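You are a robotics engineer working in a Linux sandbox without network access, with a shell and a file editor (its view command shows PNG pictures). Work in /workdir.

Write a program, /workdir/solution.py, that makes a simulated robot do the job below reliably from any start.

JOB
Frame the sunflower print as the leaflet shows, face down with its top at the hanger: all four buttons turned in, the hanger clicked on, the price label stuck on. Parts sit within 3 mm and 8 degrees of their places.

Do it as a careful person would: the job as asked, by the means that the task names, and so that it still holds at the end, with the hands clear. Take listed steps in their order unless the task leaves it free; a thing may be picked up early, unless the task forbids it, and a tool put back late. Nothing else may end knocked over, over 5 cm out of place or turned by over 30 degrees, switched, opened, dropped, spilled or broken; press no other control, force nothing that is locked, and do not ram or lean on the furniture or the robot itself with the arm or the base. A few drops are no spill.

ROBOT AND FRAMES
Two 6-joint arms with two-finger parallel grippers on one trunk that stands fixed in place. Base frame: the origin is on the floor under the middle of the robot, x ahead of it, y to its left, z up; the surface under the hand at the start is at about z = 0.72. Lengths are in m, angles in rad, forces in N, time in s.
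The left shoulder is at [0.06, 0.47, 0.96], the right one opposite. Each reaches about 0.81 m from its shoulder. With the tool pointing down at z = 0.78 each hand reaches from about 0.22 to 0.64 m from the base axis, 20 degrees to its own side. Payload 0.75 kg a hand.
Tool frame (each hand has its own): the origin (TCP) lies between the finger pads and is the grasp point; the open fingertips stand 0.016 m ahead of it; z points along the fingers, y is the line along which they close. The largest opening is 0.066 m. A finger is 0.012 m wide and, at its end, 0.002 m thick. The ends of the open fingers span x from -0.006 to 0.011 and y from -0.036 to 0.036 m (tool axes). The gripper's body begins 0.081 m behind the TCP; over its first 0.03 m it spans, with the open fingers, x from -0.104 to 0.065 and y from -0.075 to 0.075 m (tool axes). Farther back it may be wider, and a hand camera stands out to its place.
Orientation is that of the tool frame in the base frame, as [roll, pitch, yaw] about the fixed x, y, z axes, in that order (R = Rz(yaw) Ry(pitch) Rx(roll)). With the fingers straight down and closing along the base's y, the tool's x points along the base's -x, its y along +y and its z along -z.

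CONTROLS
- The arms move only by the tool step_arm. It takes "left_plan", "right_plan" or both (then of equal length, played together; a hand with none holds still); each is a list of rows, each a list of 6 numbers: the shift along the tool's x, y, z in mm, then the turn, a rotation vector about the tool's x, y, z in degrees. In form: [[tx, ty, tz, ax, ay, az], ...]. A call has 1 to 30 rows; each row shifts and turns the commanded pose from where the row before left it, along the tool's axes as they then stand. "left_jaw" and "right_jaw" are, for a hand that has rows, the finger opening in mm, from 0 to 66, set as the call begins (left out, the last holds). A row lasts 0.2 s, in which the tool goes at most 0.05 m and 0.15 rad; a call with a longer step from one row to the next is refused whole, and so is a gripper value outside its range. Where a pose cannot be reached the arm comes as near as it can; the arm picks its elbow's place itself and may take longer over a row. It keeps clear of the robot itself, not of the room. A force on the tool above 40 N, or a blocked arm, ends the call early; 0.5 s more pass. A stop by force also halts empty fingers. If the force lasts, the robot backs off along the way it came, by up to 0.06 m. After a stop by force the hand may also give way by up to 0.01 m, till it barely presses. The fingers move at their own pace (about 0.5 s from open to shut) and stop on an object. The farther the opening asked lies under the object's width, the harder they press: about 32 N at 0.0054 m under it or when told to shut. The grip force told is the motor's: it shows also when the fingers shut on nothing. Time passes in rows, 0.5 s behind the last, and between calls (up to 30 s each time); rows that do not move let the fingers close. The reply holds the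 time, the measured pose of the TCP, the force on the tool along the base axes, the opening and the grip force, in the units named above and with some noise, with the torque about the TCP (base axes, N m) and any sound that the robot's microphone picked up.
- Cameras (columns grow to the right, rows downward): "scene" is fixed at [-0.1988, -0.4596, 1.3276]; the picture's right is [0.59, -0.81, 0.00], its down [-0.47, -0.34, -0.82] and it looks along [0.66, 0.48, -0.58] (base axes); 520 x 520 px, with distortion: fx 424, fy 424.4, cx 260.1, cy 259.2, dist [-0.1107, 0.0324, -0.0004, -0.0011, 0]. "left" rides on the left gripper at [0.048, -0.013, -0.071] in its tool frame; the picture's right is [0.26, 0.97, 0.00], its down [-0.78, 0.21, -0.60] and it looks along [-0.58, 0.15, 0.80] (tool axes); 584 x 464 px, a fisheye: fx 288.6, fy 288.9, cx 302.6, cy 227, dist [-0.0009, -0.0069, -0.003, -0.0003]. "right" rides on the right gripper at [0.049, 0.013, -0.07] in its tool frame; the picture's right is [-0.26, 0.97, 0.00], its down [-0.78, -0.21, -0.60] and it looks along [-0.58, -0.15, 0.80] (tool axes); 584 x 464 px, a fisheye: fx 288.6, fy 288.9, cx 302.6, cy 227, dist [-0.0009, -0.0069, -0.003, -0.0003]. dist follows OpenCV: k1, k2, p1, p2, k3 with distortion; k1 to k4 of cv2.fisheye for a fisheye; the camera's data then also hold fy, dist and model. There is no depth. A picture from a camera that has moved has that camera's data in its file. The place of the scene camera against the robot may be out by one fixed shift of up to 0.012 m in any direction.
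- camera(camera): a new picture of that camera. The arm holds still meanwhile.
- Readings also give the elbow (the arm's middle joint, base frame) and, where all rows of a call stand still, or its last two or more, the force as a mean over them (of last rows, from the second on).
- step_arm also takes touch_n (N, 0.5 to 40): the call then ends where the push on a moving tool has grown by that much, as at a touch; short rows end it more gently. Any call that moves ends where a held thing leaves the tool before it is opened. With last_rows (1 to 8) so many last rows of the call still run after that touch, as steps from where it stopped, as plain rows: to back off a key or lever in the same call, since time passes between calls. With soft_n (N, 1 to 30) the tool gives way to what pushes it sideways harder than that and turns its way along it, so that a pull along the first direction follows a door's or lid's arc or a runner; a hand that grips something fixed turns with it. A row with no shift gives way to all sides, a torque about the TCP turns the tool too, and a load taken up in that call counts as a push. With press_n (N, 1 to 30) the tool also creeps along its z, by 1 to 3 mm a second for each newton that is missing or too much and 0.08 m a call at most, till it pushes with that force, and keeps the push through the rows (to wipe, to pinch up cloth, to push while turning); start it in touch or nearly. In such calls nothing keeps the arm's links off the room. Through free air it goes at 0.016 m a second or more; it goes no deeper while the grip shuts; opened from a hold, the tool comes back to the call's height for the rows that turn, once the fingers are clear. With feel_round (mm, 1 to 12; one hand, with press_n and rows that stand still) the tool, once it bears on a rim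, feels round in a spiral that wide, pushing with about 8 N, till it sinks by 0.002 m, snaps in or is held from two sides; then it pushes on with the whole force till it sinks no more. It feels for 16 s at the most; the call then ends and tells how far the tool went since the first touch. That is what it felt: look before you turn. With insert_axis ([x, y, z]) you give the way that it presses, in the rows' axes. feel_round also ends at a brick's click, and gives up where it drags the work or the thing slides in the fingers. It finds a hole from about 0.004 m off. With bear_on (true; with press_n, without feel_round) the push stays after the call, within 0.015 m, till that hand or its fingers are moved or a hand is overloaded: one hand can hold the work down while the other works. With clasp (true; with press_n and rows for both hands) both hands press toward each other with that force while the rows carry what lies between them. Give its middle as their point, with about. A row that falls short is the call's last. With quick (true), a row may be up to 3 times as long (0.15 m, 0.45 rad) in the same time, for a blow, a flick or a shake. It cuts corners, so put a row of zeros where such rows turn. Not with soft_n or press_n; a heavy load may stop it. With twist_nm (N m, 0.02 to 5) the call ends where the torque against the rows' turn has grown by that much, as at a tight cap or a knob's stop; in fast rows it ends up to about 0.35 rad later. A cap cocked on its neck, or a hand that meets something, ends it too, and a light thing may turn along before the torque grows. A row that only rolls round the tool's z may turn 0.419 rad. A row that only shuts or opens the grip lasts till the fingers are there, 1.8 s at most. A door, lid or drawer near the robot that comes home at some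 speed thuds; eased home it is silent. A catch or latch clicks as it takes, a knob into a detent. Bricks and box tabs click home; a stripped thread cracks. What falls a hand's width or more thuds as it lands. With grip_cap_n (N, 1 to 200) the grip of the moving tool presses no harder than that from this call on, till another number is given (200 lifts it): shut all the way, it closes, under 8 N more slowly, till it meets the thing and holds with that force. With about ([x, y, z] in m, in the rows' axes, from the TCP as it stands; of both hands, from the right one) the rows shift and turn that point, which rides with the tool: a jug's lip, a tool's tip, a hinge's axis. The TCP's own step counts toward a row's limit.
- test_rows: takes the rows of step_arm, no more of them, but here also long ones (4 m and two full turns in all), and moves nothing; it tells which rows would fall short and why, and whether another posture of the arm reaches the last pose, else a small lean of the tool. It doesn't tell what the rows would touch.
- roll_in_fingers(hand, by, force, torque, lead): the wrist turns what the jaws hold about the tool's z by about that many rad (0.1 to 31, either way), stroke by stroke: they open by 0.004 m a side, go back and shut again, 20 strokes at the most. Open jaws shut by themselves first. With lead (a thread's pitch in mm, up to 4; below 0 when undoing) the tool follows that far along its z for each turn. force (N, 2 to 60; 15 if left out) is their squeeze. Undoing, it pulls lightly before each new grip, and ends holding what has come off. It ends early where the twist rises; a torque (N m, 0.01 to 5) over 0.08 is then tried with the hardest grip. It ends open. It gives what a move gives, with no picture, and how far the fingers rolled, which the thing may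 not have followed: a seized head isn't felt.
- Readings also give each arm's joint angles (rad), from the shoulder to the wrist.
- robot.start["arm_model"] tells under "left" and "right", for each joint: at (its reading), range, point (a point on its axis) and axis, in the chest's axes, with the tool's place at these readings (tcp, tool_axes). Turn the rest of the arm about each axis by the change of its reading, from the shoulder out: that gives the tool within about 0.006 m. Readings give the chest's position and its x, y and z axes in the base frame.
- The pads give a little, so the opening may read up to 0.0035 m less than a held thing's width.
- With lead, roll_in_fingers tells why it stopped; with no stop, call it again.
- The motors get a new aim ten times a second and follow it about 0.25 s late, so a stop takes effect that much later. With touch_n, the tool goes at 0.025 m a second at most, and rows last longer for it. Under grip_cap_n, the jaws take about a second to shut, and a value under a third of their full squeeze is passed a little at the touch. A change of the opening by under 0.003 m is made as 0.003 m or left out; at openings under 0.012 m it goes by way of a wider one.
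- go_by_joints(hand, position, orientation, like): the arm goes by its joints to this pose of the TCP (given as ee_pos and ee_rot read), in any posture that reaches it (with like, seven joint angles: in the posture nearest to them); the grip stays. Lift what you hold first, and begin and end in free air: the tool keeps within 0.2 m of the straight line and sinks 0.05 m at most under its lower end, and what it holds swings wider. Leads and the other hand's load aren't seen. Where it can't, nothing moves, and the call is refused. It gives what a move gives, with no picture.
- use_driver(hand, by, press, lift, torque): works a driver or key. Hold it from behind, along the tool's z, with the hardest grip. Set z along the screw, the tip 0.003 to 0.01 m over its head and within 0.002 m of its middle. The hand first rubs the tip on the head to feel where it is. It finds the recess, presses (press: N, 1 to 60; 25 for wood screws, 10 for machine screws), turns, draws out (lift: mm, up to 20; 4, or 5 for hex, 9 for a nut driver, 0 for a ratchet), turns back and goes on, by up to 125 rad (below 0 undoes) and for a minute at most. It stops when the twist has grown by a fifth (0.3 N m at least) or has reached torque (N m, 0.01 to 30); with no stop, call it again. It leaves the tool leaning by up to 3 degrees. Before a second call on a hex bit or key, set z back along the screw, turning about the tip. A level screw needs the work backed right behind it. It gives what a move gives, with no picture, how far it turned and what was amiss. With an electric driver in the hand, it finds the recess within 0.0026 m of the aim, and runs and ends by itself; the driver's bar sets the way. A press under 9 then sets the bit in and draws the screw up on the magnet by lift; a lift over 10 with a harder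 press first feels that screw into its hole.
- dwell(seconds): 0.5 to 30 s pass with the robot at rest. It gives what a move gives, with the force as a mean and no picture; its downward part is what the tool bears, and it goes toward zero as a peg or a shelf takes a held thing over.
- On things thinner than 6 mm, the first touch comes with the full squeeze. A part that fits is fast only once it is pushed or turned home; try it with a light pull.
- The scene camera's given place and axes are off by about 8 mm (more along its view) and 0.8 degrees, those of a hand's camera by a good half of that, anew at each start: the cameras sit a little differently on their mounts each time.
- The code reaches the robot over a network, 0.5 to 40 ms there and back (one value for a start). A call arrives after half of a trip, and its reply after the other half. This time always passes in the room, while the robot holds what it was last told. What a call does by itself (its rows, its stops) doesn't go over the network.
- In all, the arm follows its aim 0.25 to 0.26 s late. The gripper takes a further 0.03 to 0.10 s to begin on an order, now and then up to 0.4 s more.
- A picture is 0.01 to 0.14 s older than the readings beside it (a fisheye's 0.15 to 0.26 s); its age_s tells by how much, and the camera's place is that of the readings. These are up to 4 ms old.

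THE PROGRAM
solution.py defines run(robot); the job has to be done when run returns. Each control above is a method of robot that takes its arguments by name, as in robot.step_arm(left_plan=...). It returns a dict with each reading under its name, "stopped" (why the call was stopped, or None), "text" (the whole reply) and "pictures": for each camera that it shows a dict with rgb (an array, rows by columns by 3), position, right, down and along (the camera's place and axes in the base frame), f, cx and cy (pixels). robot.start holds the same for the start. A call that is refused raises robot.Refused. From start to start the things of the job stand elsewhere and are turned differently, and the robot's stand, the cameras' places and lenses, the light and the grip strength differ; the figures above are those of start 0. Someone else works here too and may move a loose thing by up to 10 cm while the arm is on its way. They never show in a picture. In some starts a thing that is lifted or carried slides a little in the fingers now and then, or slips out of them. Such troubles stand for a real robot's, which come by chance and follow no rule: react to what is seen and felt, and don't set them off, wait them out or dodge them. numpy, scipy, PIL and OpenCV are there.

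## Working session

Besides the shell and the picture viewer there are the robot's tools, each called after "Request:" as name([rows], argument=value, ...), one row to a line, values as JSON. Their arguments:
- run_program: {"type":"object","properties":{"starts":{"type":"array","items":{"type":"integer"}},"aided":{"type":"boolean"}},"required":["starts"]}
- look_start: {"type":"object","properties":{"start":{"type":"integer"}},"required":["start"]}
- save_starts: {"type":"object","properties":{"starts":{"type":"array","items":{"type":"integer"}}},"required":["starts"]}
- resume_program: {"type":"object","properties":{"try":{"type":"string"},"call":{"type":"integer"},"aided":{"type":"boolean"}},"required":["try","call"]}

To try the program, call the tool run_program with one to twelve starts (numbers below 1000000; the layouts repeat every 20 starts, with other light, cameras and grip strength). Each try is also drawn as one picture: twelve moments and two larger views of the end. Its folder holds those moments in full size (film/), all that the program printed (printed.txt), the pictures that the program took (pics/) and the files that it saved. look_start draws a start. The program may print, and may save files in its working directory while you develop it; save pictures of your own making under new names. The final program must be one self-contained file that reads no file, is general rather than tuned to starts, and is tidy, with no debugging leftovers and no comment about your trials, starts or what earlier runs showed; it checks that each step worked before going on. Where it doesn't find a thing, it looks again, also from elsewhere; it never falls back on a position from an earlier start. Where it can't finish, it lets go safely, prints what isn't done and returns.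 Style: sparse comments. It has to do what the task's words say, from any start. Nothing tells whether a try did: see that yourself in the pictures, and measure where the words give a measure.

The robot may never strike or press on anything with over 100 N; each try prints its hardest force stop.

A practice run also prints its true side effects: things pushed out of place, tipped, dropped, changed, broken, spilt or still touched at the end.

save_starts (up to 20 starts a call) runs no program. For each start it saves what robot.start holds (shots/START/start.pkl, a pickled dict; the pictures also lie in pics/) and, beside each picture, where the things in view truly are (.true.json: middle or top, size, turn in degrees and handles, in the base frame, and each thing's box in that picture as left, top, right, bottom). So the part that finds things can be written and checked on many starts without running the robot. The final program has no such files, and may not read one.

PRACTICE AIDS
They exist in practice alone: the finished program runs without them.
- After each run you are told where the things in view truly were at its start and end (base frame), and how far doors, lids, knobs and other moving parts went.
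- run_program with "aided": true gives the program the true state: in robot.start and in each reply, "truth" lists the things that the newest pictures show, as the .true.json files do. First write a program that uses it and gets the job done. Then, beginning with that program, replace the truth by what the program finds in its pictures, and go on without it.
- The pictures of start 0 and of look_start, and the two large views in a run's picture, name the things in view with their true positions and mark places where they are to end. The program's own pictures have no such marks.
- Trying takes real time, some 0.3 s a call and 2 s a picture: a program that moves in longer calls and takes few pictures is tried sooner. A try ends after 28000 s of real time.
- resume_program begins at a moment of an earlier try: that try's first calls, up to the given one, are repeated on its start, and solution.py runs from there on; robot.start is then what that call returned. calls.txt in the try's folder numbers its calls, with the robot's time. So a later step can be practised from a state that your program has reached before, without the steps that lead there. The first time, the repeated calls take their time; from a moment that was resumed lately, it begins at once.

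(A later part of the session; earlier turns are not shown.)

```bash
cd /workdir && cat src/d_things.py src/e_job.py
```

```text
# ---------------------------------------------------------------- the things

def corners(width, height, z, y=0.0):
    return MM * np.array([(sx * width / 2, y + sy * height / 2, z) for sx, sy in ((-1, -1), (1, -1), (1, 1), (-1, 1))])


def outline(points, step=3 * MM):
    """Points and directions round a polygon, which runs anticlockwise when seen from above."""
    P, D = zip(*(strung(a, b, step) for a, b in zip(points, np.roll(points, -1, axis=0))))
    return np.concatenate(P), np.concatenate(D)


def ring(outer, inner, z0, z1):
    (W, H), (w, h) = np.array(outer) / 2, np.array(inner) / 2
    return [block(-W, -w, -H, H, z0, z1), block(w, W, -H, H, z0, z1),
            block(-W, W, -H, -h, z0, z1), block(-W, W, h, H, z0, z1)]


def pattern(inside, around):
    inside, around = np.concatenate(inside), np.concatenate(around)
    return np.r_[inside, around].round(4), np.r_[np.ones(len(inside)), -np.ones(len(around))]


class Thing:
    """Something on the table: its pose, the blocks it is made of, and how it shows in a picture."""
    contrast, faint, least = (-1 / 3,) * 3, 8, 40

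    def __init__(self, name, solids, T=None):
        self.name, self.solids, self.bulk = name, solids, solids
        self.pose, self.known = T, T is not None

    @property
    def centre(self):
        return self.pose[:3, 3]

    def stand(self, T):
        self.pose, self.known = T, True

    def shade(self, eye):
        """Weights of red, green and blue that make it brighter than what is around it."""
        return self.contrast


class Frame(Thing):
    OUTER, REBATE, WINDOW, TOP, LIP = (150.9, 201.0), (103.3, 153.15), (92.0, 141.9), 16.0, 5.7
    least = 300
    PLATE = corners(48.3, 14.25, 16.2, -91.6)

    def __init__(self):
        Thing.__init__(self, 'frame', ring(self.OUTER, self.REBATE, 0, self.TOP)
                       + ring(self.OUTER, self.WINDOW, 0, self.LIP))
        self.bulk = [block(-76, 76, -101, 101, 0, 28)]
        self.filled = []

    @property
    def floor(self):
        """Height of what lies in the rebate."""
        return self.LIP * MM + sum(sheet.thickness for sheet in self.filled)

    def edges(self, eye):
        rims = [(corners(*self.OUTER, self.TOP), 0.2, -1, 0, 1), (corners(*self.OUTER, 0), 0, 1, -2, 0),
                (self.PLATE, 0, -1, 0, -1)]
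        rims.append((corners(*self.REBATE, self.TOP), 0.0, -1, -0.2 - 0.1 * len(self.filled), 1))
        if not self.filled:
            rims += [(corners(*self.WINDOW, self.LIP), 0.0, -1, -0.7, 1), (corners(*self.WINDOW, 0), 0, -1, 0, -1)]
        found = []
        for points, above, outer_sign, below, inner_sign in rims:
            P, D = outline(points)
            outward = (unit(eye - P) * np.cross(D, Z)).sum(1)
            sign = outer_sign * (outward > above) + inner_sign * (outward <= below)
            found.append(np.c_[P, D, sign][sign != 0])
        found = np.concatenate(found)
        return found[:, :3], found[:, 3:6], found[:, 6]

    def tint(self, colours):
        bright, red, blue = colours
        return ramp(bright, 0.68, 0.55) * ramp(blue - red, -0.3, -0.15)

    def marks(self):
        rail = outline(corners(127, 177, self.TOP), 0.008)[0]
        plate = (np.abs(rail[:, 0]) < 0.024) & (rail[:, 1] < 0)
        return pattern([rail[~plate]], [rail[plate], rail[plate], outline(corners(180, 230, self.TOP), 0.016)[0],
                                        outline(corners(66, 116, self.TOP), 0.01)[0]])


class Button(Thing):
    """x from its rivet along its tab, which carries a fin."""
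    contrast, faint, least = (0, 1, -1), 6, 20

    def __init__(self, side, x, y, parked):
        Thing.__init__(self, side + ' button', [block(5, 17, -1.5, 1.5, 1.5, 11)])
        self.seat = flat(x * MM, y * MM, parked * DEG, Frame.TOP * MM)

    def edges(self, eye):
        side = MM * np.array([(-3, -4.6, 1.5), (16, -3.8, 1.5)])
        rivet = MM * np.array([2.9 * heading(-angle, 0) + 2 * Z for angle in np.arange(0, 360, 45) * DEG])
        P, D = (np.concatenate(part) for part in zip(strung(*side, MM), strung(*side[::-1] * (1, -1, 1), MM), outline(rivet)))
        return P, D, np.ones(len(P))


class Holder(Thing):
    """The block that a sheet stands in; when it is empty, its slot shows."""

    def __init__(self, name):
        Thing.__init__(self, 'holder of the ' + name, [block(-62, 62, -34, 34, 0, 22)])
        self.home = None

    def tint(self, colours):
        return ramp(colours[0], 0.7, 0.45)

    def marks(self):
        slot = MM * np.array([(x, 0, 22) for x in range(-48, 49, 6)])
        return pattern([slot], [outline(corners(116, 14, 22), 0.008)[0]])


class Sheet(Thing):
    """Glass, mat, print or backing: x across, y toward the top, z out of the face."""
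    SIZE = (102.0, 152.0)
    UPRIGHT = shift(z=82 * MM) @ turn(X * np.pi / 2)

    def __init__(self, name, thickness, contrast, tint, window=None):
        half = thickness / 2
        Thing.__init__(self, name, ring(self.SIZE, window, -half, half) if window else [block(-51, 51, -76, 76, -half, half)])
        self.thickness, self.contrast, self.tint, self.window = thickness * MM, contrast, tint, window
        self.holder, self.arm = Holder(name), None
        self.least, self.faint = 180 if window else 100, 5

    def stand(self, T):
        self.pose, self.holder.pose = T @ self.UPRIGHT, T
        self.known = self.holder.known = True

    def edges(self, eye):
        P, D = outline(corners(*self.SIZE, 0))
        if self.window:
            inner = outline(corners(*self.window, 0)[::-1])
            P, D = np.r_[P, inner[0]], np.r_[D, inner[1]]
        beside = ((eye - P) * np.cross(D, Z)).sum(1) > 0
        up, clear = np.sign(eye[2]), np.abs(unit(eye - P)[:, 2]) > 0.3
        P = P + np.outer(np.where(beside, -up, up) * self.thickness / 2, Z)
        return P[clear], D[clear], np.full(clear.sum(), up)

    def marks(self):
        def standing(xs, zs):
            return MM * np.array([(x, 0, z) for x in xs for z in zs])
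        heights = (45, 70, 95, 120, 150)
        inside = [standing((-43, 43), heights), standing((-22, 0, 22), (150,))]
        around = [standing((-60, 60), heights), standing((-40, -13, 13, 40), (168,))]
        (around if self.window else inside).append(standing((-22, 22), (45, 70, 95, 120)))
        return pattern(inside, around)


class Print(Sheet):
    """Its face shows a picture within a white border."""

    def shade(self, eye):
        return (-1, 1, 0) if eye[2] > 0 else self.contrast

    def edges(self, eye):
        if eye[2] < 0:
            return Sheet.edges(self, eye)
        P, D = outline(corners(94, 144, 1))
        clear = unit(eye - P)[:, 2] > 0.3
        return P[clear], D[clear], np.ones(clear.sum())


def glass_tint(colours):
    bright, red, blue = colours
    return ramp(red + 0.4 * blue, -0.07, -0.12) * ramp(blue, -0.08, -0.16) * ramp(blue, -0.75, -0.6) * ramp(bright, 0.4, 0.5)


def mat_tint(colours):
    bright, red, blue = colours
    return ramp(bright, 0.55, 0.68) * ramp(abs(red + 0.02), 0.14, 0.08) * ramp(abs(blue + 0.05), 0.16, 0.1)


def print_tint(colours):
    bright, red, blue = colours
    return ramp(bright, 0.2, 0.4) * np.maximum(ramp(red, -0.15, -0.25) * ramp(blue, -0.15, -0.05), ramp(blue, -0.8, -1.0))


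def backing_tint(colours):
    bright, red, blue = colours
    return ramp(bright, 0.72, 0.6) * ramp(red, 0.22, 0.29) * ramp(blue, -0.75, -0.6)


class Feeder(Thing):
    """The label's feeder; the label lies on it, with its lower end past the front."""
    HEIGHT = 75.0

    def __init__(self):
        Thing.__init__(self, 'label feeder', [block(-60, 60, -59, 59, 0, self.HEIGHT)])

    def tint(self, colours):
        bright, red, blue = colours
        return ramp(bright, 0.6, 0.8) * ramp(blue, -0.22, -0.14)

    def marks(self):
        return pattern([outline(corners(40, 65, self.HEIGHT, -45), 0.008)[0]],
                       [outline(corners(62, 87, self.HEIGHT, -45), 0.008)[0]])


class Leaflet(Thing):
    def __init__(self):
        Thing.__init__(self, 'leaflet', [block(-210, 210, -97 + 0.5 * z, 97, 0, z + 34) for z in range(0, 265, 33)])

    def tint(self, colours):
        bright, red, blue = colours
        return ramp(bright, 0.6, 0.75) * ramp(abs(red - 0.04), 0.1, 0.06) * ramp(abs(blue + 0.13), 0.14, 0.08)

    def marks(self):
        def face(xs, zs):
            return MM * np.array([(x, 0.5 * z - 97, z) for x in xs for z in zs])
        across = np.linspace(-200, 200, 15)
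        return pattern([face(across, (8, 60, 120)), face((-200, 200), (30, 90, 150))],
                       [face(across, (0,)) - 0.012 * Y, face((-224, 224), (8, 30, 60, 90, 120, 150))])


def brass(colours):
    bright, red, blue = colours
    return ramp(blue + 0.5 * red, -0.5, -0.72) * ramp(red, 0.0, 0.1)


class Hanger(Thing):
    """x along its plate, z from the pegs toward the bridge."""
    ON_SIDE = shift(z=5 * MM) @ turn(X * np.pi / 2)
    contrast, faint, least = (0.45, 0, -1), 5, 40

    def __init__(self):
        Thing.__init__(self, 'picture hanger', [block(-20, 20, -5, 5, 0, 1.5), block(-11, 11, -5, 5, 9.5, 11),
                                                block(-11, -9, -5, 5, 0, 11), block(9, 11, -5, 5, 0, 11)])
        self.bulk, self.tint = [block(-20, 20, -5, 5, -6, 11)], brass

    def edges(self, eye):
        found = []
        for part, axis, i, j in itertools.product(self.solids, range(3), (0, 1), (0, 1)):
            a, b = np.moveaxis(part, axis, 2)[i, j]
            faces = np.delete([Z, X, Y], axis, 0) * [[2 * i - 1], [2 * j - 1]]
            if np.prod(faces @ (eye - a)) < 0 and length(b - a) > 3 * MM:
                P, D = strung(a, b, MM, 0.1)
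                left = unit(np.cross(eye - P, D))
                sign = -np.sign(left @ faces.sum(0))
                beside = P - 0.6 * MM * left * sign[:, None]
                clear = ~shadowed(beside + 0.05 * unit(P - eye), eye, self.solids)
                found.append(np.c_[P, D, sign][clear])
        found = np.concatenate(found)
        return found[:, :3], found[:, 3:6], found[:, 6]

    def marks(self):
        plate = [(x, -0.7, z) for x in (-18, -14, -5, 5, 14, 18) for z in (4, 7)]
        bridge = [(x, y, z) for x, y in ((-10, -6), (-9, -10), (0, -10), (9, -10), (10, -6)) for z in (4, 7)]
        beside = MM * np.array([(x, y, 5) for x in (-19, 19) for y in (-9, -12)])
        return pattern([MM * np.array(plate + bridge)], [outline(corners(60, 40, 5, -4), 0.008)[0], beside])


class Label(Thing):
    """x across, y toward its red heading, z out of its face. Its lower third, the tab, bends when it is held."""
    SIZE = (50.0, 75.0)
    ON_FEEDER = shift(0, -45 * MM, 75.3 * MM)
    CREASE, HEAD = -12.5 * MM * Y, 37.5 * MM * Y
    contrast, least, held = (0.3, 0, 0.7), 50, False

    def __init__(self):
        Thing.__init__(self, 'price label', [block(-25, 25, -37.5, 37.5, -0.2, -0.1)])

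    def tab(self, bend):
        return about(self.CREASE, -X * bend)

    def edges(self, eye):
        P, D = outline(corners(*self.SIZE, 0), 2 * MM)
        tab = P[:, 1] < self.CREASE[1] + 2 * MM
        clear = (unit(eye - P)[:, 2] > 0.3) & ~(tab & self.held)
        return P[clear], D[clear], np.ones(clear.sum())


# ---------------------------------------------------------------- finding things and moving the frame

FILLING, HANGING = flat(0.405, 0, -90 * DEG), flat(0.48, -0.005, -90 * DEG)
FACING = np.arange(-150, -29, 6) * DEG
LOOSE = np.repeat([0.02, 0.1], 3)
SNUG = np.repeat([5 * MM, 0.02], 3)


class Job:
    def __init__(self, robot):
        self.frame = Frame()
        self.unseen = Thing('unseen part of the table', [block(150, 900, -600, 600, 0, 165),
                                                        block(620, 900, -330, 350, 0, 275)], flat(0, 0, 0))
        self.sheets = [Sheet('glass pane', 2, (-1, 1, 0), glass_tint),
                       Sheet('window mat', 2, (-0.3, 0, 1), mat_tint, (68, 114)),
                       Print('sunflower print', 2, (-0.5, 0, 1), print_tint),
                       Sheet('backing board', 3, (0.6, -1, 0), backing_tint)]
        self.buttons = [Button('bottom', -10, 85.8, 180), Button('top', 41.8, -85.8, 0),
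                        Button('right', 60.6, -12, 90), Button('left', -60.6, 12, -90)]
        self.hanger, self.label, self.feeder, self.leaflet = Hanger(), Label(), Feeder(), Leaflet()
        things = [self.frame, self.unseen, self.hanger, self.feeder, self.leaflet, *self.sheets]
        things += [sheet.holder for sheet in self.sheets]
        self.left, self.right = self.arms = [Arm(robot, side, things) for side in ('left', 'right')]
        self.left.other, self.right.other = self.right, self.left

    @property
    def empty_hands(self):
        return [arm for arm in self.arms if not arm.load]


def best(options, what):
    """The option with the highest merit, which comes first in each; none will do whose merit is not above zero."""
    merit, *choice = max(options, key=lambda option: option[0])
    note('best', what, merit)
    if merit <= 0:
        raise Trouble('the %s is out of reach' % what)
    return choice


def withdraw(job):
    """Back both hands out of the work, empty ones with open fingers, and take them aside."""
    for arm in job.arms:
        if arm.pose[2, 3] < TABLE + 0.2:
            with suppress(Trouble):
                if not arm.load:
                    arm.grip(min(arm.gap + 0.015, OPEN))
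                arm.line(shift(z=0.03) @ arm.pose @ shift(z=0 if arm.load else -0.02), free=False)
    for arm in job.arms:
        with suppress(Trouble):
            arm.park()


def sight_frame(frame, view, radius, yaws):
    """Measure the frame from one view; tells whether it was seen well enough for the calibration."""
    before, fits = frame.pose, []
    score, guess = search(frame, [view], frame.centre, radius, yaws, 4 * MM)
    for half in (0, np.pi)[:1 + (np.ptp(yaws) > np.pi)]:
        frame.pose = guess @ turn(Z * half)
        fits.append((fit(frame, [view], LOOSE, (12, 8, 5, 3, 2, 1.5)), frame.pose, frame.firmness))
    share, frame.pose, frame.firmness = max(fits, key=lambda option: option[0])
    note('sight', view.arm.side, score, [round(f[0], 2) for f in fits], frame.centre)
    if score < 0.5 or share < 0.65 or not view.sees(view.project(apply(frame.pose, frame.PLATE))).any():
        frame.pose = before
    return frame.pose is not before


def learn_arm(job, arm, sightings):
    """Look at the frame from many sides, to learn the arm's errors and where its fingers are. Returns the views."""
    frame, views, good = job.frame, [], 0
    for side, rise, roll in ((140, 65, 1), (95, 55, 2.4), (90, 75, 0), (175, 55, 0.8), (150, 75, -1),
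                             (120, 60, 1.5), (160, 60, 0), (110, 70, 0.5)):
        arm.travel(arm.vantage(frame.centre, side * DEG * arm.sign, rise * DEG, 0.28, -roll * arm.sign), OPEN)
        views.append(arm.look())
        yaws = yaw_of(frame.pose) + np.arange(-8, 9, 4) * DEG if good else np.arange(0, 360, 5) * DEG
        if sight_frame(frame, views[-1], 0.06 if good else 0.2, yaws):
            sightings.append((arm, views[-1].raw, inv(views[-1].pose) @ frame.pose, frame.firmness))
            calibrate(job.arms, sightings, frame)
            good += 1
        if good == 5:
            break
    if good < 3:
        raise Trouble('the frame was not found')
    arm.outline = finger_mount(arm, views)
    if calibrate(job.arms, sightings, frame) > 9:
        raise Trouble('the frame did not keep its place while it was measured')
    return views


def look_around(arm):
    views = []
    for x, y, side, rise in ((0.5, 0.32, 175, 50), (0.55, 0.3, 140, 55), (0.34, 0.25, 170, 80)):
        arm.travel(arm.vantage(np.array([x, y * arm.sign, 0.76]), side * DEG * arm.sign, rise * DEG, 0.3), OPEN)
        views.append(arm.look())
    arm.park()
    return views


def locate(thing, views):
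    score, T = search(thing, views, (0.52, 0), (0.3, 0.5), FACING, 5 * MM)
    note('stock', thing.name, score, T[:2, 3], yaw_of(T) / DEG)
    thing.stand(T)


def survey(job):
    """Calibrate both arms and find roughly where the upright things stand."""
    views, sightings = [], []
    job.frame.pose = flat(0.43, 0, 0)
    for arm in job.arms:
        arm.forget()
        arm.sync()
    job.right.park()
    for arm in job.arms:
        views += learn_arm(job, arm, sightings) + look_around(arm)
    for view in views:
        view.place()
    for thing in (*job.sheets, job.feeder, job.leaflet):
        locate(thing, views)
    job.frame.known, job.unseen.known = True, False


def overlook(job, arm, margin=0.02):
    frame = job.frame
    arm.travel(arm.vantage(apply(frame.pose, outline(corners(151, 150, 16, 25), 0.02)[0]),
                           yaw_of(frame.pose) + (90 + 70 * arm.sign) * DEG, 68 * DEG, 0.18, margin=margin), OPEN)


def spot_frame(frame, view, radius=0.03, swing=20):
    """Measure the frame near where it was; tells whether it was seen."""
    before, fits = frame.pose, []
    yaws = yaw_of(before) + np.arange(-swing, swing + 1, 4) * DEG
    score, found = search(frame, [view], frame.centre, radius, yaws, 3 * MM, 0.1)
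    for frame.pose in (before, found):
        fits.append((fit(frame, [view], SNUG, (12, 8, 5, 3, 2, 1.5)), frame.pose))
    share, frame.pose = max(fits, key=lambda option: option[0])
    note('frame', score, [round(float(f[0]), 2) for f in fits], frame.centre / MM, yaw_of(frame.pose) / DEG)
    keep(view, [frame])
    if score < 0.55 or share < 0.3:
        frame.pose = before
    return frame.pose is not before


def find_frame(job, arm):
    frame = job.frame
    for side, distance, radius, swing in ((160, 0.22, 0.05, 20), (140, 0.3, 0.14, 60), (100, 0.34, 0.2, 60)):
        edge = apply(frame.pose, outline(corners(151, 201, 16), 0.03)[0])
        arm.travel(arm.vantage(edge, side * DEG * arm.sign, 68 * DEG, distance), OPEN)
        view = arm.look()
        if spot_frame(frame, view, radius, swing):
            return view
    raise Trouble('the frame was not found')


def check_frame(job, arm):
    view = arm.look()
    if not spot_frame(job.frame, view):
        raise Trouble('the frame is no longer where it was')
    return view


def move_frame(job, goal):
    """Take the empty frame by a side rail and slide it to the goal."""
    frame, options = job.frame, []
    for arm, x, y, lean, half in itertools.product(job.empty_hands, (-63.5, 63.5), (-48, 48), (0, -20, 20), (1, -1)):
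        hold = facing(heading(np.pi / 2, (lean - 90) * DEG), X * half, MM * np.array([x, y, 7.5])) @ shift(*-TIP)
        poses = [shift(z=h) @ T @ hold for T in (frame.pose, goal) for h in (0.06, 0)]
        options.append((arm.ease(poses, [frame], 0.045, margin=0.004) * (1 - abs(lean) / 100), arm, hold))
    arm, hold = best(options, frame.name)
    arm.other.park()
    arm.travel(arm.joints(shift(z=0.06) @ frame.pose @ hold), OPEN)
    check_frame(job, arm)
    for height in (0.022, 0):
        arm.line(shift(z=height) @ frame.pose @ hold, 0.008, 0.045)
        arm.settle(shift(z=height) @ frame.pose @ hold, within=MM, tries=5)
    arm.grip(0.015)
    if arm.gap > 0.018:
        arm.line(shift(z=2 * MM) @ goal @ hold, free=False)
        frame.pose = goal
    arm.grip(0.045)
    arm.line(shift(z=0.06) @ arm.pose)
    return arm


def slide(job, thing, spots, goal):
    """Slide a thing to the goal with both fingertips, set behind it or pressed on it at one of the spots."""
    options = []
    for arm, (spot, merit), half, lean in itertools.product(job.empty_hands, spots, (1, -1), range(0, 51, 10)):
        touch = shift(*MM * np.array(spot)) @ turn(X * lean * DEG) @ facing(-Z, X * half)
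        touch = touch @ shift(*-lowest(touch))
        poses = [shift(z=h) @ T @ touch for T in (thing.pose, goal) for h in (0.04, 0)]
        options.append((arm.ease(poses, [thing], 0.056, margin=-4 * MM) * merit * (1 - lean / 70), arm, touch))
    arm, touch = best(options, thing.name)
    arm.other.park()
    arm.travel(arm.joints(shift(z=0.04) @ thing.pose @ touch), OPEN)
    if thing is job.frame:
        check_frame(job, arm)
    start, down, there, away = (shift(z=h * MM) @ T @ touch for T, h in ((thing.pose, 6), (thing.pose, -7), (goal, -7), (goal, 40)))
    arm.line(start, jaw=0.056)
    arm.settle(start, within=1.5 * MM, tries=4)
    arm.through(between([start, down, there], 0.004), free=False)
    thing.pose = goal
    arm.line(away)
    return arm


def place_frame(job, goal, off=0.022, turned=15 * DEG):
    """Bring the frame to a working place, unless it is near enough."""
    frame = job.frame
    for _ in range(5):
        way = change(frame.pose, goal)
        if length(way[:2]) < off and abs(way[5]) < turned:
            return
        if not frame.filled:
            arm = move_frame(job, goal)
        elif way[1] > 2 * abs(way[0]):
            arm = slide(job, frame, [((0, -109, 16), 1)], goal @ shift(y=7 * MM))
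        else:
            arm = slide(job, frame, [((0, -45, frame.floor / MM), 1)], goal)
        find_frame(job, arm)
        arm.park()
    raise Trouble('the frame did not come to its working place')


def dab(job, spots, jaw, forces):
    """Press on spots of the frame with both fingertips, which stand apart along its width."""
    frame, options = job.frame, []
    for arm, lean, half in itertools.product(job.arms, (0, 15, 25, 35, 45), (1, -1)):
        touch = turn(X * lean * DEG) @ facing(-Z, X * half)
        touch = touch @ shift(*-lowest(touch))
        poses = [frame.pose @ shift(*spot + Z * h) @ touch for spot in spots for h in (0.04, 0)]
        options.append((arm.ease(poses, [frame], jaw, margin=0) * (1 - lean / 50), arm, touch))
    arm, touch = best(options, 'spot to press')
    arm.other.park()
    arm.travel(arm.joints(frame.pose @ shift(*spots[0] + Z * 0.04) @ touch), OPEN)
    check_frame(job, arm)
    for spot in spots:
        above, down = (frame.pose @ shift(*spot + Z * h) @ touch for h in (8 * MM, -1.5 * MM))
        arm.line(above, 0.006, jaw)
        arm.settle(above, within=MM, tries=4)
        arm.line(down, 0.003, free=False)
        arm.press(forces)
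        note('dab', ROBOT[0].prev[arm.side + '_ft_force'], change(down, arm.pose)[:3] / MM, arm.snapped)
        arm.line(above, 0.004, free=False)
    arm.line(shift(z=0.035) @ above)
    return arm
```

```bash
cd /workdir && cat src/f_sheets.py src/g_buttons.py
```

```text
# ---------------------------------------------------------------- the four sheets

SLOPE, STEEP, CANT = 30 * DEG, 60 * DEG, 35 * DEG
BITE, CHUTE, PINCHED = 4 * MM, 44 * MM, 0.35 * MM
CARRIED = [4 * MM, 4 * MM, 1.5 * MM, 0.02, 0.015, 0.05]
HELD = [2 * MM, 2 * MM, 0.15 * MM, 0.002, 0.002, 0.03]


def laying(frame, sheet, side=1, offset=(0, 0, 0), slope=SLOPE, roll=0.0):
    """The sheet's pose on the frame, raised about its far corner on that side from where it is to lie."""
    z = frame.floor
    corner = np.array([51 * MM * side, 76 * MM, z])
    return (shift(*offset) @ about(corner, Y * roll * side) @ about(corner, -X * slope)
            @ shift(z=z + sheet.thickness / 2) @ turn(X * np.pi))


def release(frame, grip):
    """Poses of the open hand in which a sheet's near edge slides down the lower finger and off its tip.
    The finger is canted, so that the edge runs on its corner and does not catch on the pad."""
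    far, lower = np.array([0, 76.3 * MM, frame.floor]), np.sign(grip[1, 2])
    tip, upper = TIP + Y * lower * CHUTE / 2, TIP - Y * lower * CHUTE / 2

    def hand(slope, pitch, cant):
        edge = far + 0.152 * heading(-np.pi / 2, slope)
        return (shift(*edge) @ turn(X * (np.pi - pitch)) @ shift(0, -76 * MM, -CHUTE / 2) @ inv(grip)
                @ about(tip, -Z * lower * cant))

    cant = max((CANT, -CANT), key=lambda cant: apply(hand(0, STEEP, cant), upper)[2] + 2 * MM * (cant > 0))
    slopes = np.array([5, 25]) * DEG
    least = np.interp((frame.TOP + 5) * MM, [apply(hand(slope, STEEP, cant), tip)[2] for slope in slopes], slopes)
    way = [hand(*step) for step in np.linspace((SLOPE - CHUTE / 0.3, SLOPE, 0), (least, STEEP, cant), 14)]
    return [frame.pose @ T for T in way + [shift(y=-0.024) @ way[-1]]]


def find_sheet(job, sheet):
    sheet.stand(sheet.holder.pose)
    for rise, distance, lost in ((40, 0.2, False), (50, 0.28, False), (60, 0.36, False), (50, 0.28, True)):
        if lost:
            locate(sheet, look_around(job.left) + look_around(job.right))
        arm = job.left if sheet.centre[1] > 0 else job.right
        arm.other.park()
        rim = apply(sheet.pose, outline(corners(*sheet.SIZE, 0), 0.03)[0])
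        arm.travel(arm.vantage(rim, yaw_of(sheet.pose) - np.pi / 2, rise * DEG, distance), OPEN)
        view = arm.look()
        before, fits = sheet.holder.pose, []
        for guess in (before, search(sheet, [view], sheet.centre, 0.12, FACING, 4 * MM, 0.7)[1]):
            sheet.stand(guess)
            share = fit(sheet, [view], [0.02, 0.004, 0.02, 0.02, 0.15, 0.02], (12, 8, 5, 3, 2), [sheet.holder])
            fits.append((share, sheet.pose))
        share, sheet.pose = max(fits, key=lambda option: option[0])
        note('find', sheet.name, [round(f[0], 2) for f in fits], sheet.centre, yaw_of(sheet.pose) / DEG)
        tr(sheet.name)
        keep(view, [sheet])
        if share > 0.7:
            sheet.holder.pose = flat(*apply(sheet.pose, -82 * MM * Y)[:2], yaw_of(sheet.pose))
            return
        sheet.stand(before)
    raise Trouble('the %s was not found' % sheet.name)


def drawn_near(sheet, tip, drag=0.0):
    """The sheet's pose with its holder tipped and slid toward the robot."""
    return sheet.pose @ shift(z=drag * MM) @ about(MM * np.array([0, -82, 34]), X * tip * DEG)


def plan_grasp(job, sheet):
    """An arm and its way to the sheet's top edge. A sheet too far off is tipped into reach and stood up nearer,
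    since it would jam in a tilted holder."""
    leans = [(tip, lean) for tip in range(0, 37, 3) for lean in range(0, 2 * tip + 1, 3)]
    options = [(0,)]
    for arm, skew, half in itertools.product(job.arms, (0, 15, -15), (1, -1)):
        hold = shift(y=76 * MM - BITE) @ turn(Z * skew * DEG) @ facing(-Y, Z * half) @ shift(-TIP[0])

        def reached(poses):
            return all(leeway(arm.joints(T)) > 0.02 for T in poses)

        def tipping(tip, lean):
            arc = [drawn_near(sheet, tip * s) @ about(76 * MM * Y, X * lean * DEG * (1 - s)) @ hold
                   for s in np.linspace(0, 1, tip // 2 + 1)]
            return [arc[0] @ shift(z=-0.05)] + arc

        def lifting(tip, drag):
            return [drawn_near(sheet, min(tip, 3), drag) @ shift(y=h) @ hold for h in (0, 0.035)]

        tip, lean = next((option for option in leans if reached(tipping(*option))), (None, None))
        drag = next((drag for drag in range(0, 150, 6) if tip is not None and reached(lifting(tip, drag))), None)
        if drag is None:
            continue
        draw = [drawn_near(sheet, *step) @ hold for step in np.linspace((tip, 0), (min(tip, 3), drag), 1 + drag // 5)]
        way = tipping(tip, lean), draw[1:], lifting(tip, drag)[1]
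        lay = [job.frame.pose @ laying(job.frame, sheet, offset=Z * h) @ hold for h in (0.03, 0)]
        ease = min(arm.ease([*way[0][:2], draw[0], draw[-1], way[2]], [sheet], 0.04),
                   arm.ease(lay + release(job.frame, inv(hold))[::7], [job.frame, sheet], 0.02, margin=0))
        if ease > 0:
            note('option', arm.side, skew, half, tip, lean, drag, ease)
            options.append((100 + 10 * ease - tip - drag / 4 - abs(skew) / 2, arm, hold, way, drag * MM))
    return best(options, sheet.name)


def take_sheet(job, sheet):
    holder = sheet.holder
    find_sheet(job, sheet)
    arm, hold, ((above, *arc), draw, lifted), drag = plan_grasp(job, sheet)
    arm.travel(arm.joints(above), 0.04, 0.012)
    arm.settle(above, within=1.5 * MM)
    arm.line(arc[0])
    if len(arc) > 1:
        arm.through(arc[:1] * 2 + arc, 0.016)
    arm.settle(arc[-1], within=1.5 * MM, tries=4)
    arm.grip(0)
    note('gap', arm.gap / MM, change(arc[-1], arm.pose) / MM)
    if not PINCHED < arm.gap < 5 * MM:
        raise Trouble('the fingers missed the %s' % sheet.name)
    if draw:
        arm.through(draw, free=False)
    holder.home, holder.pose = holder.pose if holder.home is None else holder.home, holder.pose @ shift(y=-drag)
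    arm.line(lifted, 0.005, free=False)
    trh(sheet)
    if arm.gap < PINCHED or length(change(lifted, arm.pose)[:3]) > 0.015:
        raise Trouble('the %s did not come out of its holder' % sheet.name)
    arm.load, sheet.arm, sheet.known = (sheet, inv(hold)), arm, False


def watch(job, arm, spread):
    """Measure the frame and the held thing with both cameras."""
    frame, (thing, grip) = job.frame, arm.load
    own, other = arm.look(), arm.other.look()
    before, thing.pose = frame.pose, arm.pose @ grip
    shares = fit_together([frame, thing], [SNUG, spread], own, other)
    note('watch', np.array(shares).round(2), (change(grip, inv(arm.pose) @ thing.pose) / MM).round(1),
         'at', (apply(inv(frame.pose), thing.centre) / MM).round(1), 'frame', (frame.centre / MM).round(1), yaw_of(frame.pose) / DEG)
    trl(thing.name)
    keep(own, [frame, thing])
    keep(other, [frame, thing])
    if shares[0] < 0.4:
        frame.pose = before
        raise Trouble('the frame is no longer where it was')
    if shares[1] < 0.4:
        arm.load = arm.load if arm.gap > PINCHED else None
        raise Trouble('the %s is not seen in the hand' % thing.name)
    arm.load = (thing, inv(arm.pose) @ thing.pose)


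def enter(job, arm, side):
    """Lower one far corner into the rebate, push it into the frame's corner, and bring the other one down."""
    frame, (sheet, _) = job.frame, arm.load
    depth = frame.TOP - frame.floor / MM
    sunk, roll = depth - 7, 0.11

    def hand(x, y, z, tilt=roll):
        return frame.pose @ laying(frame, sheet, side, MM * np.array([x * side, y, z]), roll=tilt) @ inv(arm.load[1])

    corner = MM * np.array([51 * side, -76, 0])
    for height, within in ((depth + 3, 1.2), (max(sunk, 0) + 0.5, 0.8)):
        goal = hand(-4, -6, height)
        arm.line(goal, 0.004)
        arm.settle(goal, apply(arm.load[1], corner), within * MM)
        watch(job, arm, HELD)
    way = [hand(*step) for step in np.linspace((-4, -6, sunk, roll), (2, 1, sunk, roll), 6)[1:]]
    way += [hand(*step) for step in np.linspace((2, 1, sunk, roll), (4, 2, sunk, 0), 7)[1:]]
    way += [hand(*step) for step in np.linspace((4, 2, sunk, 0), (3.5, 3.5, min(sunk / 2, 0), 0), 3)[1:]]
    arm.through(way, free=False)
    watch(job, arm, HELD)
    edge = apply(inv(frame.pose) @ sheet.pose, corners(*sheet.SIZE, sheet.thickness / 2 / MM)[:2])
    note('entered', ((edge - Z * frame.floor) / MM).round(1).tolist())
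    return edge[:, 2].max() < frame.floor + max(2.5, depth - 4) * MM


def bring_sheet(job, sheet):
    """Take the sheet and set its far edge into the rebate."""
    frame = job.frame
    place_frame(job, FILLING)
    if not (sheet.arm and sheet.arm.load):
        take_sheet(job, sheet)
    arm = sheet.arm
    arm.travel(arm.joints(frame.pose @ laying(frame, sheet, offset=Z * 0.035) @ inv(arm.load[1])))
    overlook(job, arm.other, 0.03)
    watch(job, arm, CARRIED)
    side = 1 if frame.centre[1] > 0 else -1
    for side in (side, side, -side):
        try:
            if enter(job, arm, side):
                return
            note('NOT ENTERED')
        except Trouble:
            if arm.load:
                raise
            return withdraw(job)


def let_down(job, arm):
    frame, (sheet, grip) = job.frame, arm.load
    *way, out = release(frame, grip)
    arm.load, sheet.contrast = None, (0.5, 0.5, -0.4)
    arm.grip(CHUTE)
    arm.through(way, free=False)
    arm.line(out, 0.0015)
    arm.line(out @ shift(z=-0.06), jaw=OPEN)


def seated(job, sheet):
    """Measure the sheet on the frame with both cameras; tells whether it lies flat in the rebate."""
    frame, arm, fits = job.frame, sheet.arm, []
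    rim = apply(frame.pose, outline(corners(120, 170, 16), 0.03)[0])
    arm.travel(arm.vantage(rim, yaw_of(frame.pose) + (-90 - 35 * arm.sign) * DEG, 48 * DEG, 0.2), OPEN)
    overlook(job, arm.other)
    own, other = arm.look(), arm.other.look()
    seat, spread = laying(frame, sheet, slope=0), np.repeat([5 * MM, 0.04], 3)
    fit_together([frame], [SNUG], own, other)
    for x, y, yaw in ((0, 0, 0), (0, -4, 0), (-6, -4, -4), (6, -4, 4), (-12, -4, -6), (12, -4, 6)):
        sheet.pose = frame.pose @ flat(x * MM, y * MM, yaw * DEG, -y * MM) @ seat
        fits.append((fit(sheet, [own, other], spread, (10, 6, 4, 3, 2), [frame]), sheet.pose))
    sheet.pose = max(fits, key=lambda option: option[0])[1]
    shares = fit_together([frame, sheet], [SNUG, spread], own, other, (4, 3, 2, 1.5))
    miss = apply(inv(frame.pose) @ sheet.pose, corners(*sheet.SIZE, 0)) - apply(seat, corners(*sheet.SIZE, 0))
    note('inspect', np.round(shares, 2), np.round([f[0] for f in fits], 2), 'xy', (miss.mean(0)[:2] / MM).round(1), 'z', (miss[:, 2] / MM).round(1), 'frame', (frame.centre / MM).round(1))
    keep(own, [frame, sheet])
    keep(other, [frame, sheet])
    trl(sheet.name)
    if min(shares) < 0.5:
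        raise Trouble('the %s does not lie on the frame' % sheet.name)
    return miss[:, 2].max() < 3 * MM


def coax(job, sheet, outward, height):
    """Slide both fingertips over a rail, pushing the sheet's edge off it."""
    frame, arm, options = job.frame, sheet.arm, []
    wall = np.abs(outward[:2]) @ frame.REBATE / 2 * MM
    rim = apply(inv(frame.pose) @ sheet.pose, corners(*sheet.SIZE, 0))
    edge = max(rim @ outward)
    backed = rim[rim @ outward < 0, 2].max() < frame.TOP * MM + sheet.thickness / 2 - MM
    jaw = OPEN if outward[0] else 0.046
    for half, lean in itertools.product((1, -1), (0, 10, 20, 30)):
        touch = turn(np.cross(Z, outward) * -lean * DEG) @ facing(-Z, np.cross(Z, outward) * half)
        touch = touch @ shift(*-TIP + X * 5.5 * MM * np.sign(touch[:3, 0] @ outward))
        stop = wall - (4 if backed else 1) * MM + sheet.thickness * np.tan((lean + 10) * DEG)
        steps = (edge + 5 * MM, 0.035), (edge + 5 * MM, height + MM), (stop, height), (wall + 5 * MM, 0.035)
        poses = [frame.pose @ shift(*outward * far + Z * (frame.TOP * MM + up)) @ touch for far, up in steps]
        options.append((arm.ease(poses, [frame], jaw, margin=0) * (1 - lean / 35), poses))
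    above, start, end, away = best(options, sheet.name)[0]
    arm.other.park()
    arm.travel(arm.joints(above), jaw, 0.01)
    arm.line(start, 0.006)
    arm.settle(start, within=0.7 * MM)
    arm.line(end, 0.002, free=False)
    note('coax', outward, edge / MM, backed, apply(inv(frame.pose) @ arm.pose, TIP) / MM, apply(inv(frame.pose) @ end, TIP) / MM)
    arm.line(away)


def seat_sheet(job, sheet):
    """Let the sheet down and coax it until it lies flat."""
    frame, heights = job.frame, [0, -1, 0.5, -2, 0, -1, 1]
    sides, urge = np.array([X, -X, Y, -Y]), np.array([3.0, 3.0, 1.0, 1.0])
    if sheet.arm.load:
        checkpoint(job, 'entered%d' % len(frame.filled))
        let_down(job, sheet.arm)
    while not seated(job, sheet):
        if not heights:
            raise Trouble('the %s did not sink into the frame' % sheet.name)
        rim = apply(inv(frame.pose) @ sheet.pose, corners(*sheet.SIZE, 0))
        over = (rim @ sides.T).max(0) - np.repeat(frame.REBATE, 2) / 2 * MM
        raised = (rim[:, 2] - rim[:, 2].mean()) @ (rim @ sides.T > 0)
        k = ((over + 0.3 * raised) * urge).argmax()
        urge[k] /= 2
        coax(job, sheet, sides[k], heights.pop(0) * MM)
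    frame.filled.append(sheet)


def put_back(job, sheet):
    """Slide a holder that was drawn near back toward its place."""
    holder, arm = sheet.holder, sheet.arm
    if length(holder.centre - holder.home[:3, 3]) < 0.028:
        return
    for _ in range(3):
        arm.other.park()
        top = apply(holder.pose, corners(124, 68, 22))
        arm.travel(arm.vantage(top, yaw_of(holder.pose) - np.pi / 2, 60 * DEG, 0.22), OPEN)
        yaws = yaw_of(holder.pose) + np.arange(-24, 25, 1.5) * DEG
        view = arm.look()
        score, found = search(holder, [view], holder.centre, 0.04, yaws, 1.5 * MM)
        way = change(found, holder.home)
        note('holder', score, found[:2, 3], yaw_of(found) / DEG, 'way', way[:2] / MM, way[5] / DEG)
        trh(sheet)
        keep(view, [])
        if score < 0.2:
            raise Trouble('the %s was not found' % holder.name)
        holder.pose = found
        if length(way[:2]) < 0.036 and abs(way[5]) < 20 * DEG:
            return
        slide(job, holder, [((0, -42, 19), 1), ((0, 16, 22), 0.6), ((0, -18, 22), 0.4)], holder.home @ shift(y=-0.014))
    raise Trouble('the %s did not slide back' % holder.name)


# ---------------------------------------------------------------- the buttons

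TURNED, ENOUGH = 94 * DEG, 86 * DEG


def button_angle(frame, button, view):
    """Measure the button; tells how far it is turned in."""
    seat, angles = frame.pose @ button.seat, np.arange(-21, 112, 3) * DEG
    tab = MM * np.array([(x, y, 1.5) for x in (8, 11, 14, 17) for y in (-2.5, 0, 2.5)]
                        + [(x, 0, z) for x in (9, 12, 15) for z in (5, 9)])
    uv = view.project(np.array([apply(seat @ turn(Z * angle), tab) for angle in angles]))
    score = (sample(brass(view.colours()), uv) * view.sees(uv)).mean(1)
    button.pose = seat @ turn(Z * np.average(angles, weights=np.maximum(score - 0.7 * score.max(), 0) + 1e-9))
    share = fit(button, [view], [2 * MM, 2 * MM, 0.3 * MM, 0.002, 0.002, 0.2], (8, 5, 3, 2, 2))
    note('button', button.name, score.max(), share, yaw_of(inv(seat) @ button.pose) / DEG, 'true', ROBOT[0].truth.get(button.name.replace('button', 'turn button'), {}).get('now'))
    if score.max() < 0.4 or share < 0.5:
        raise Trouble('the %s is not seen' % button.name)
    return yaw_of(inv(seat) @ button.pose)


def turn_button(job, button):
    """Pinch the button's fin and turn it about its rivet."""
    frame, options = job.frame, []

    def look_from(angle):
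        arm.travel(arm.joints(shift(z=0.04) @ frame.pose @ button.seat @ turn(Z * angle) @ hold), OPEN)
        return button_angle(frame, button, check_frame(job, arm))

    place_frame(job, FILLING, turned=20 * DEG)
    for arm, half, lean in itertools.product(job.arms, (1, -1), (0, 15, -15, 25, -25, 35, -35)):
        hold = shift((12 - lean / 15) * MM, 0, 3.5 * MM) @ turn(Y * lean * DEG) @ facing(-Z, Y * half)
        hold = hold @ shift(*-TIP) @ shift(z=-5 * MM * abs(np.sin(lean * DEG)))
        arc = [frame.pose @ button.seat @ turn(Z * angle) @ hold for angle in np.linspace(0, TURNED, 5)]
        poses = [shift(z=0.04) @ arc[0], *arc, shift(z=0.04) @ arc[-1]]
        options.append((arm.ease(poses, [frame], 0.024, margin=0) * (1 - abs(lean) / 55), arm, hold))
    arm, hold = best(options, button.name)
    arm.other.park()
    angle = look_from(0)
    for more in (0, 3 * DEG, 6 * DEG, 9 * DEG):
        if angle > ENOUGH:
            break
        for height in (0.012, 0):
            arm.line(shift(z=height) @ button.pose @ hold, 0.005, 0.024)
            arm.settle(shift(z=height) @ button.pose @ hold, within=MM, tries=5)
        arm.grip(0)
        steps = np.linspace(0, TURNED + more - angle, 4 + int((TURNED - angle) / (6 * DEG)))
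        arm.through([button.pose @ turn(Z * step) @ hold for step in steps], free=False)
        arm.grip(0.024)
        arm.line(shift(z=0.04) @ arm.pose)
        angle = look_from(np.pi / 2)
    arm.park()
    if angle <= ENOUGH:
        raise Trouble('the %s did not turn in' % button.name)
```

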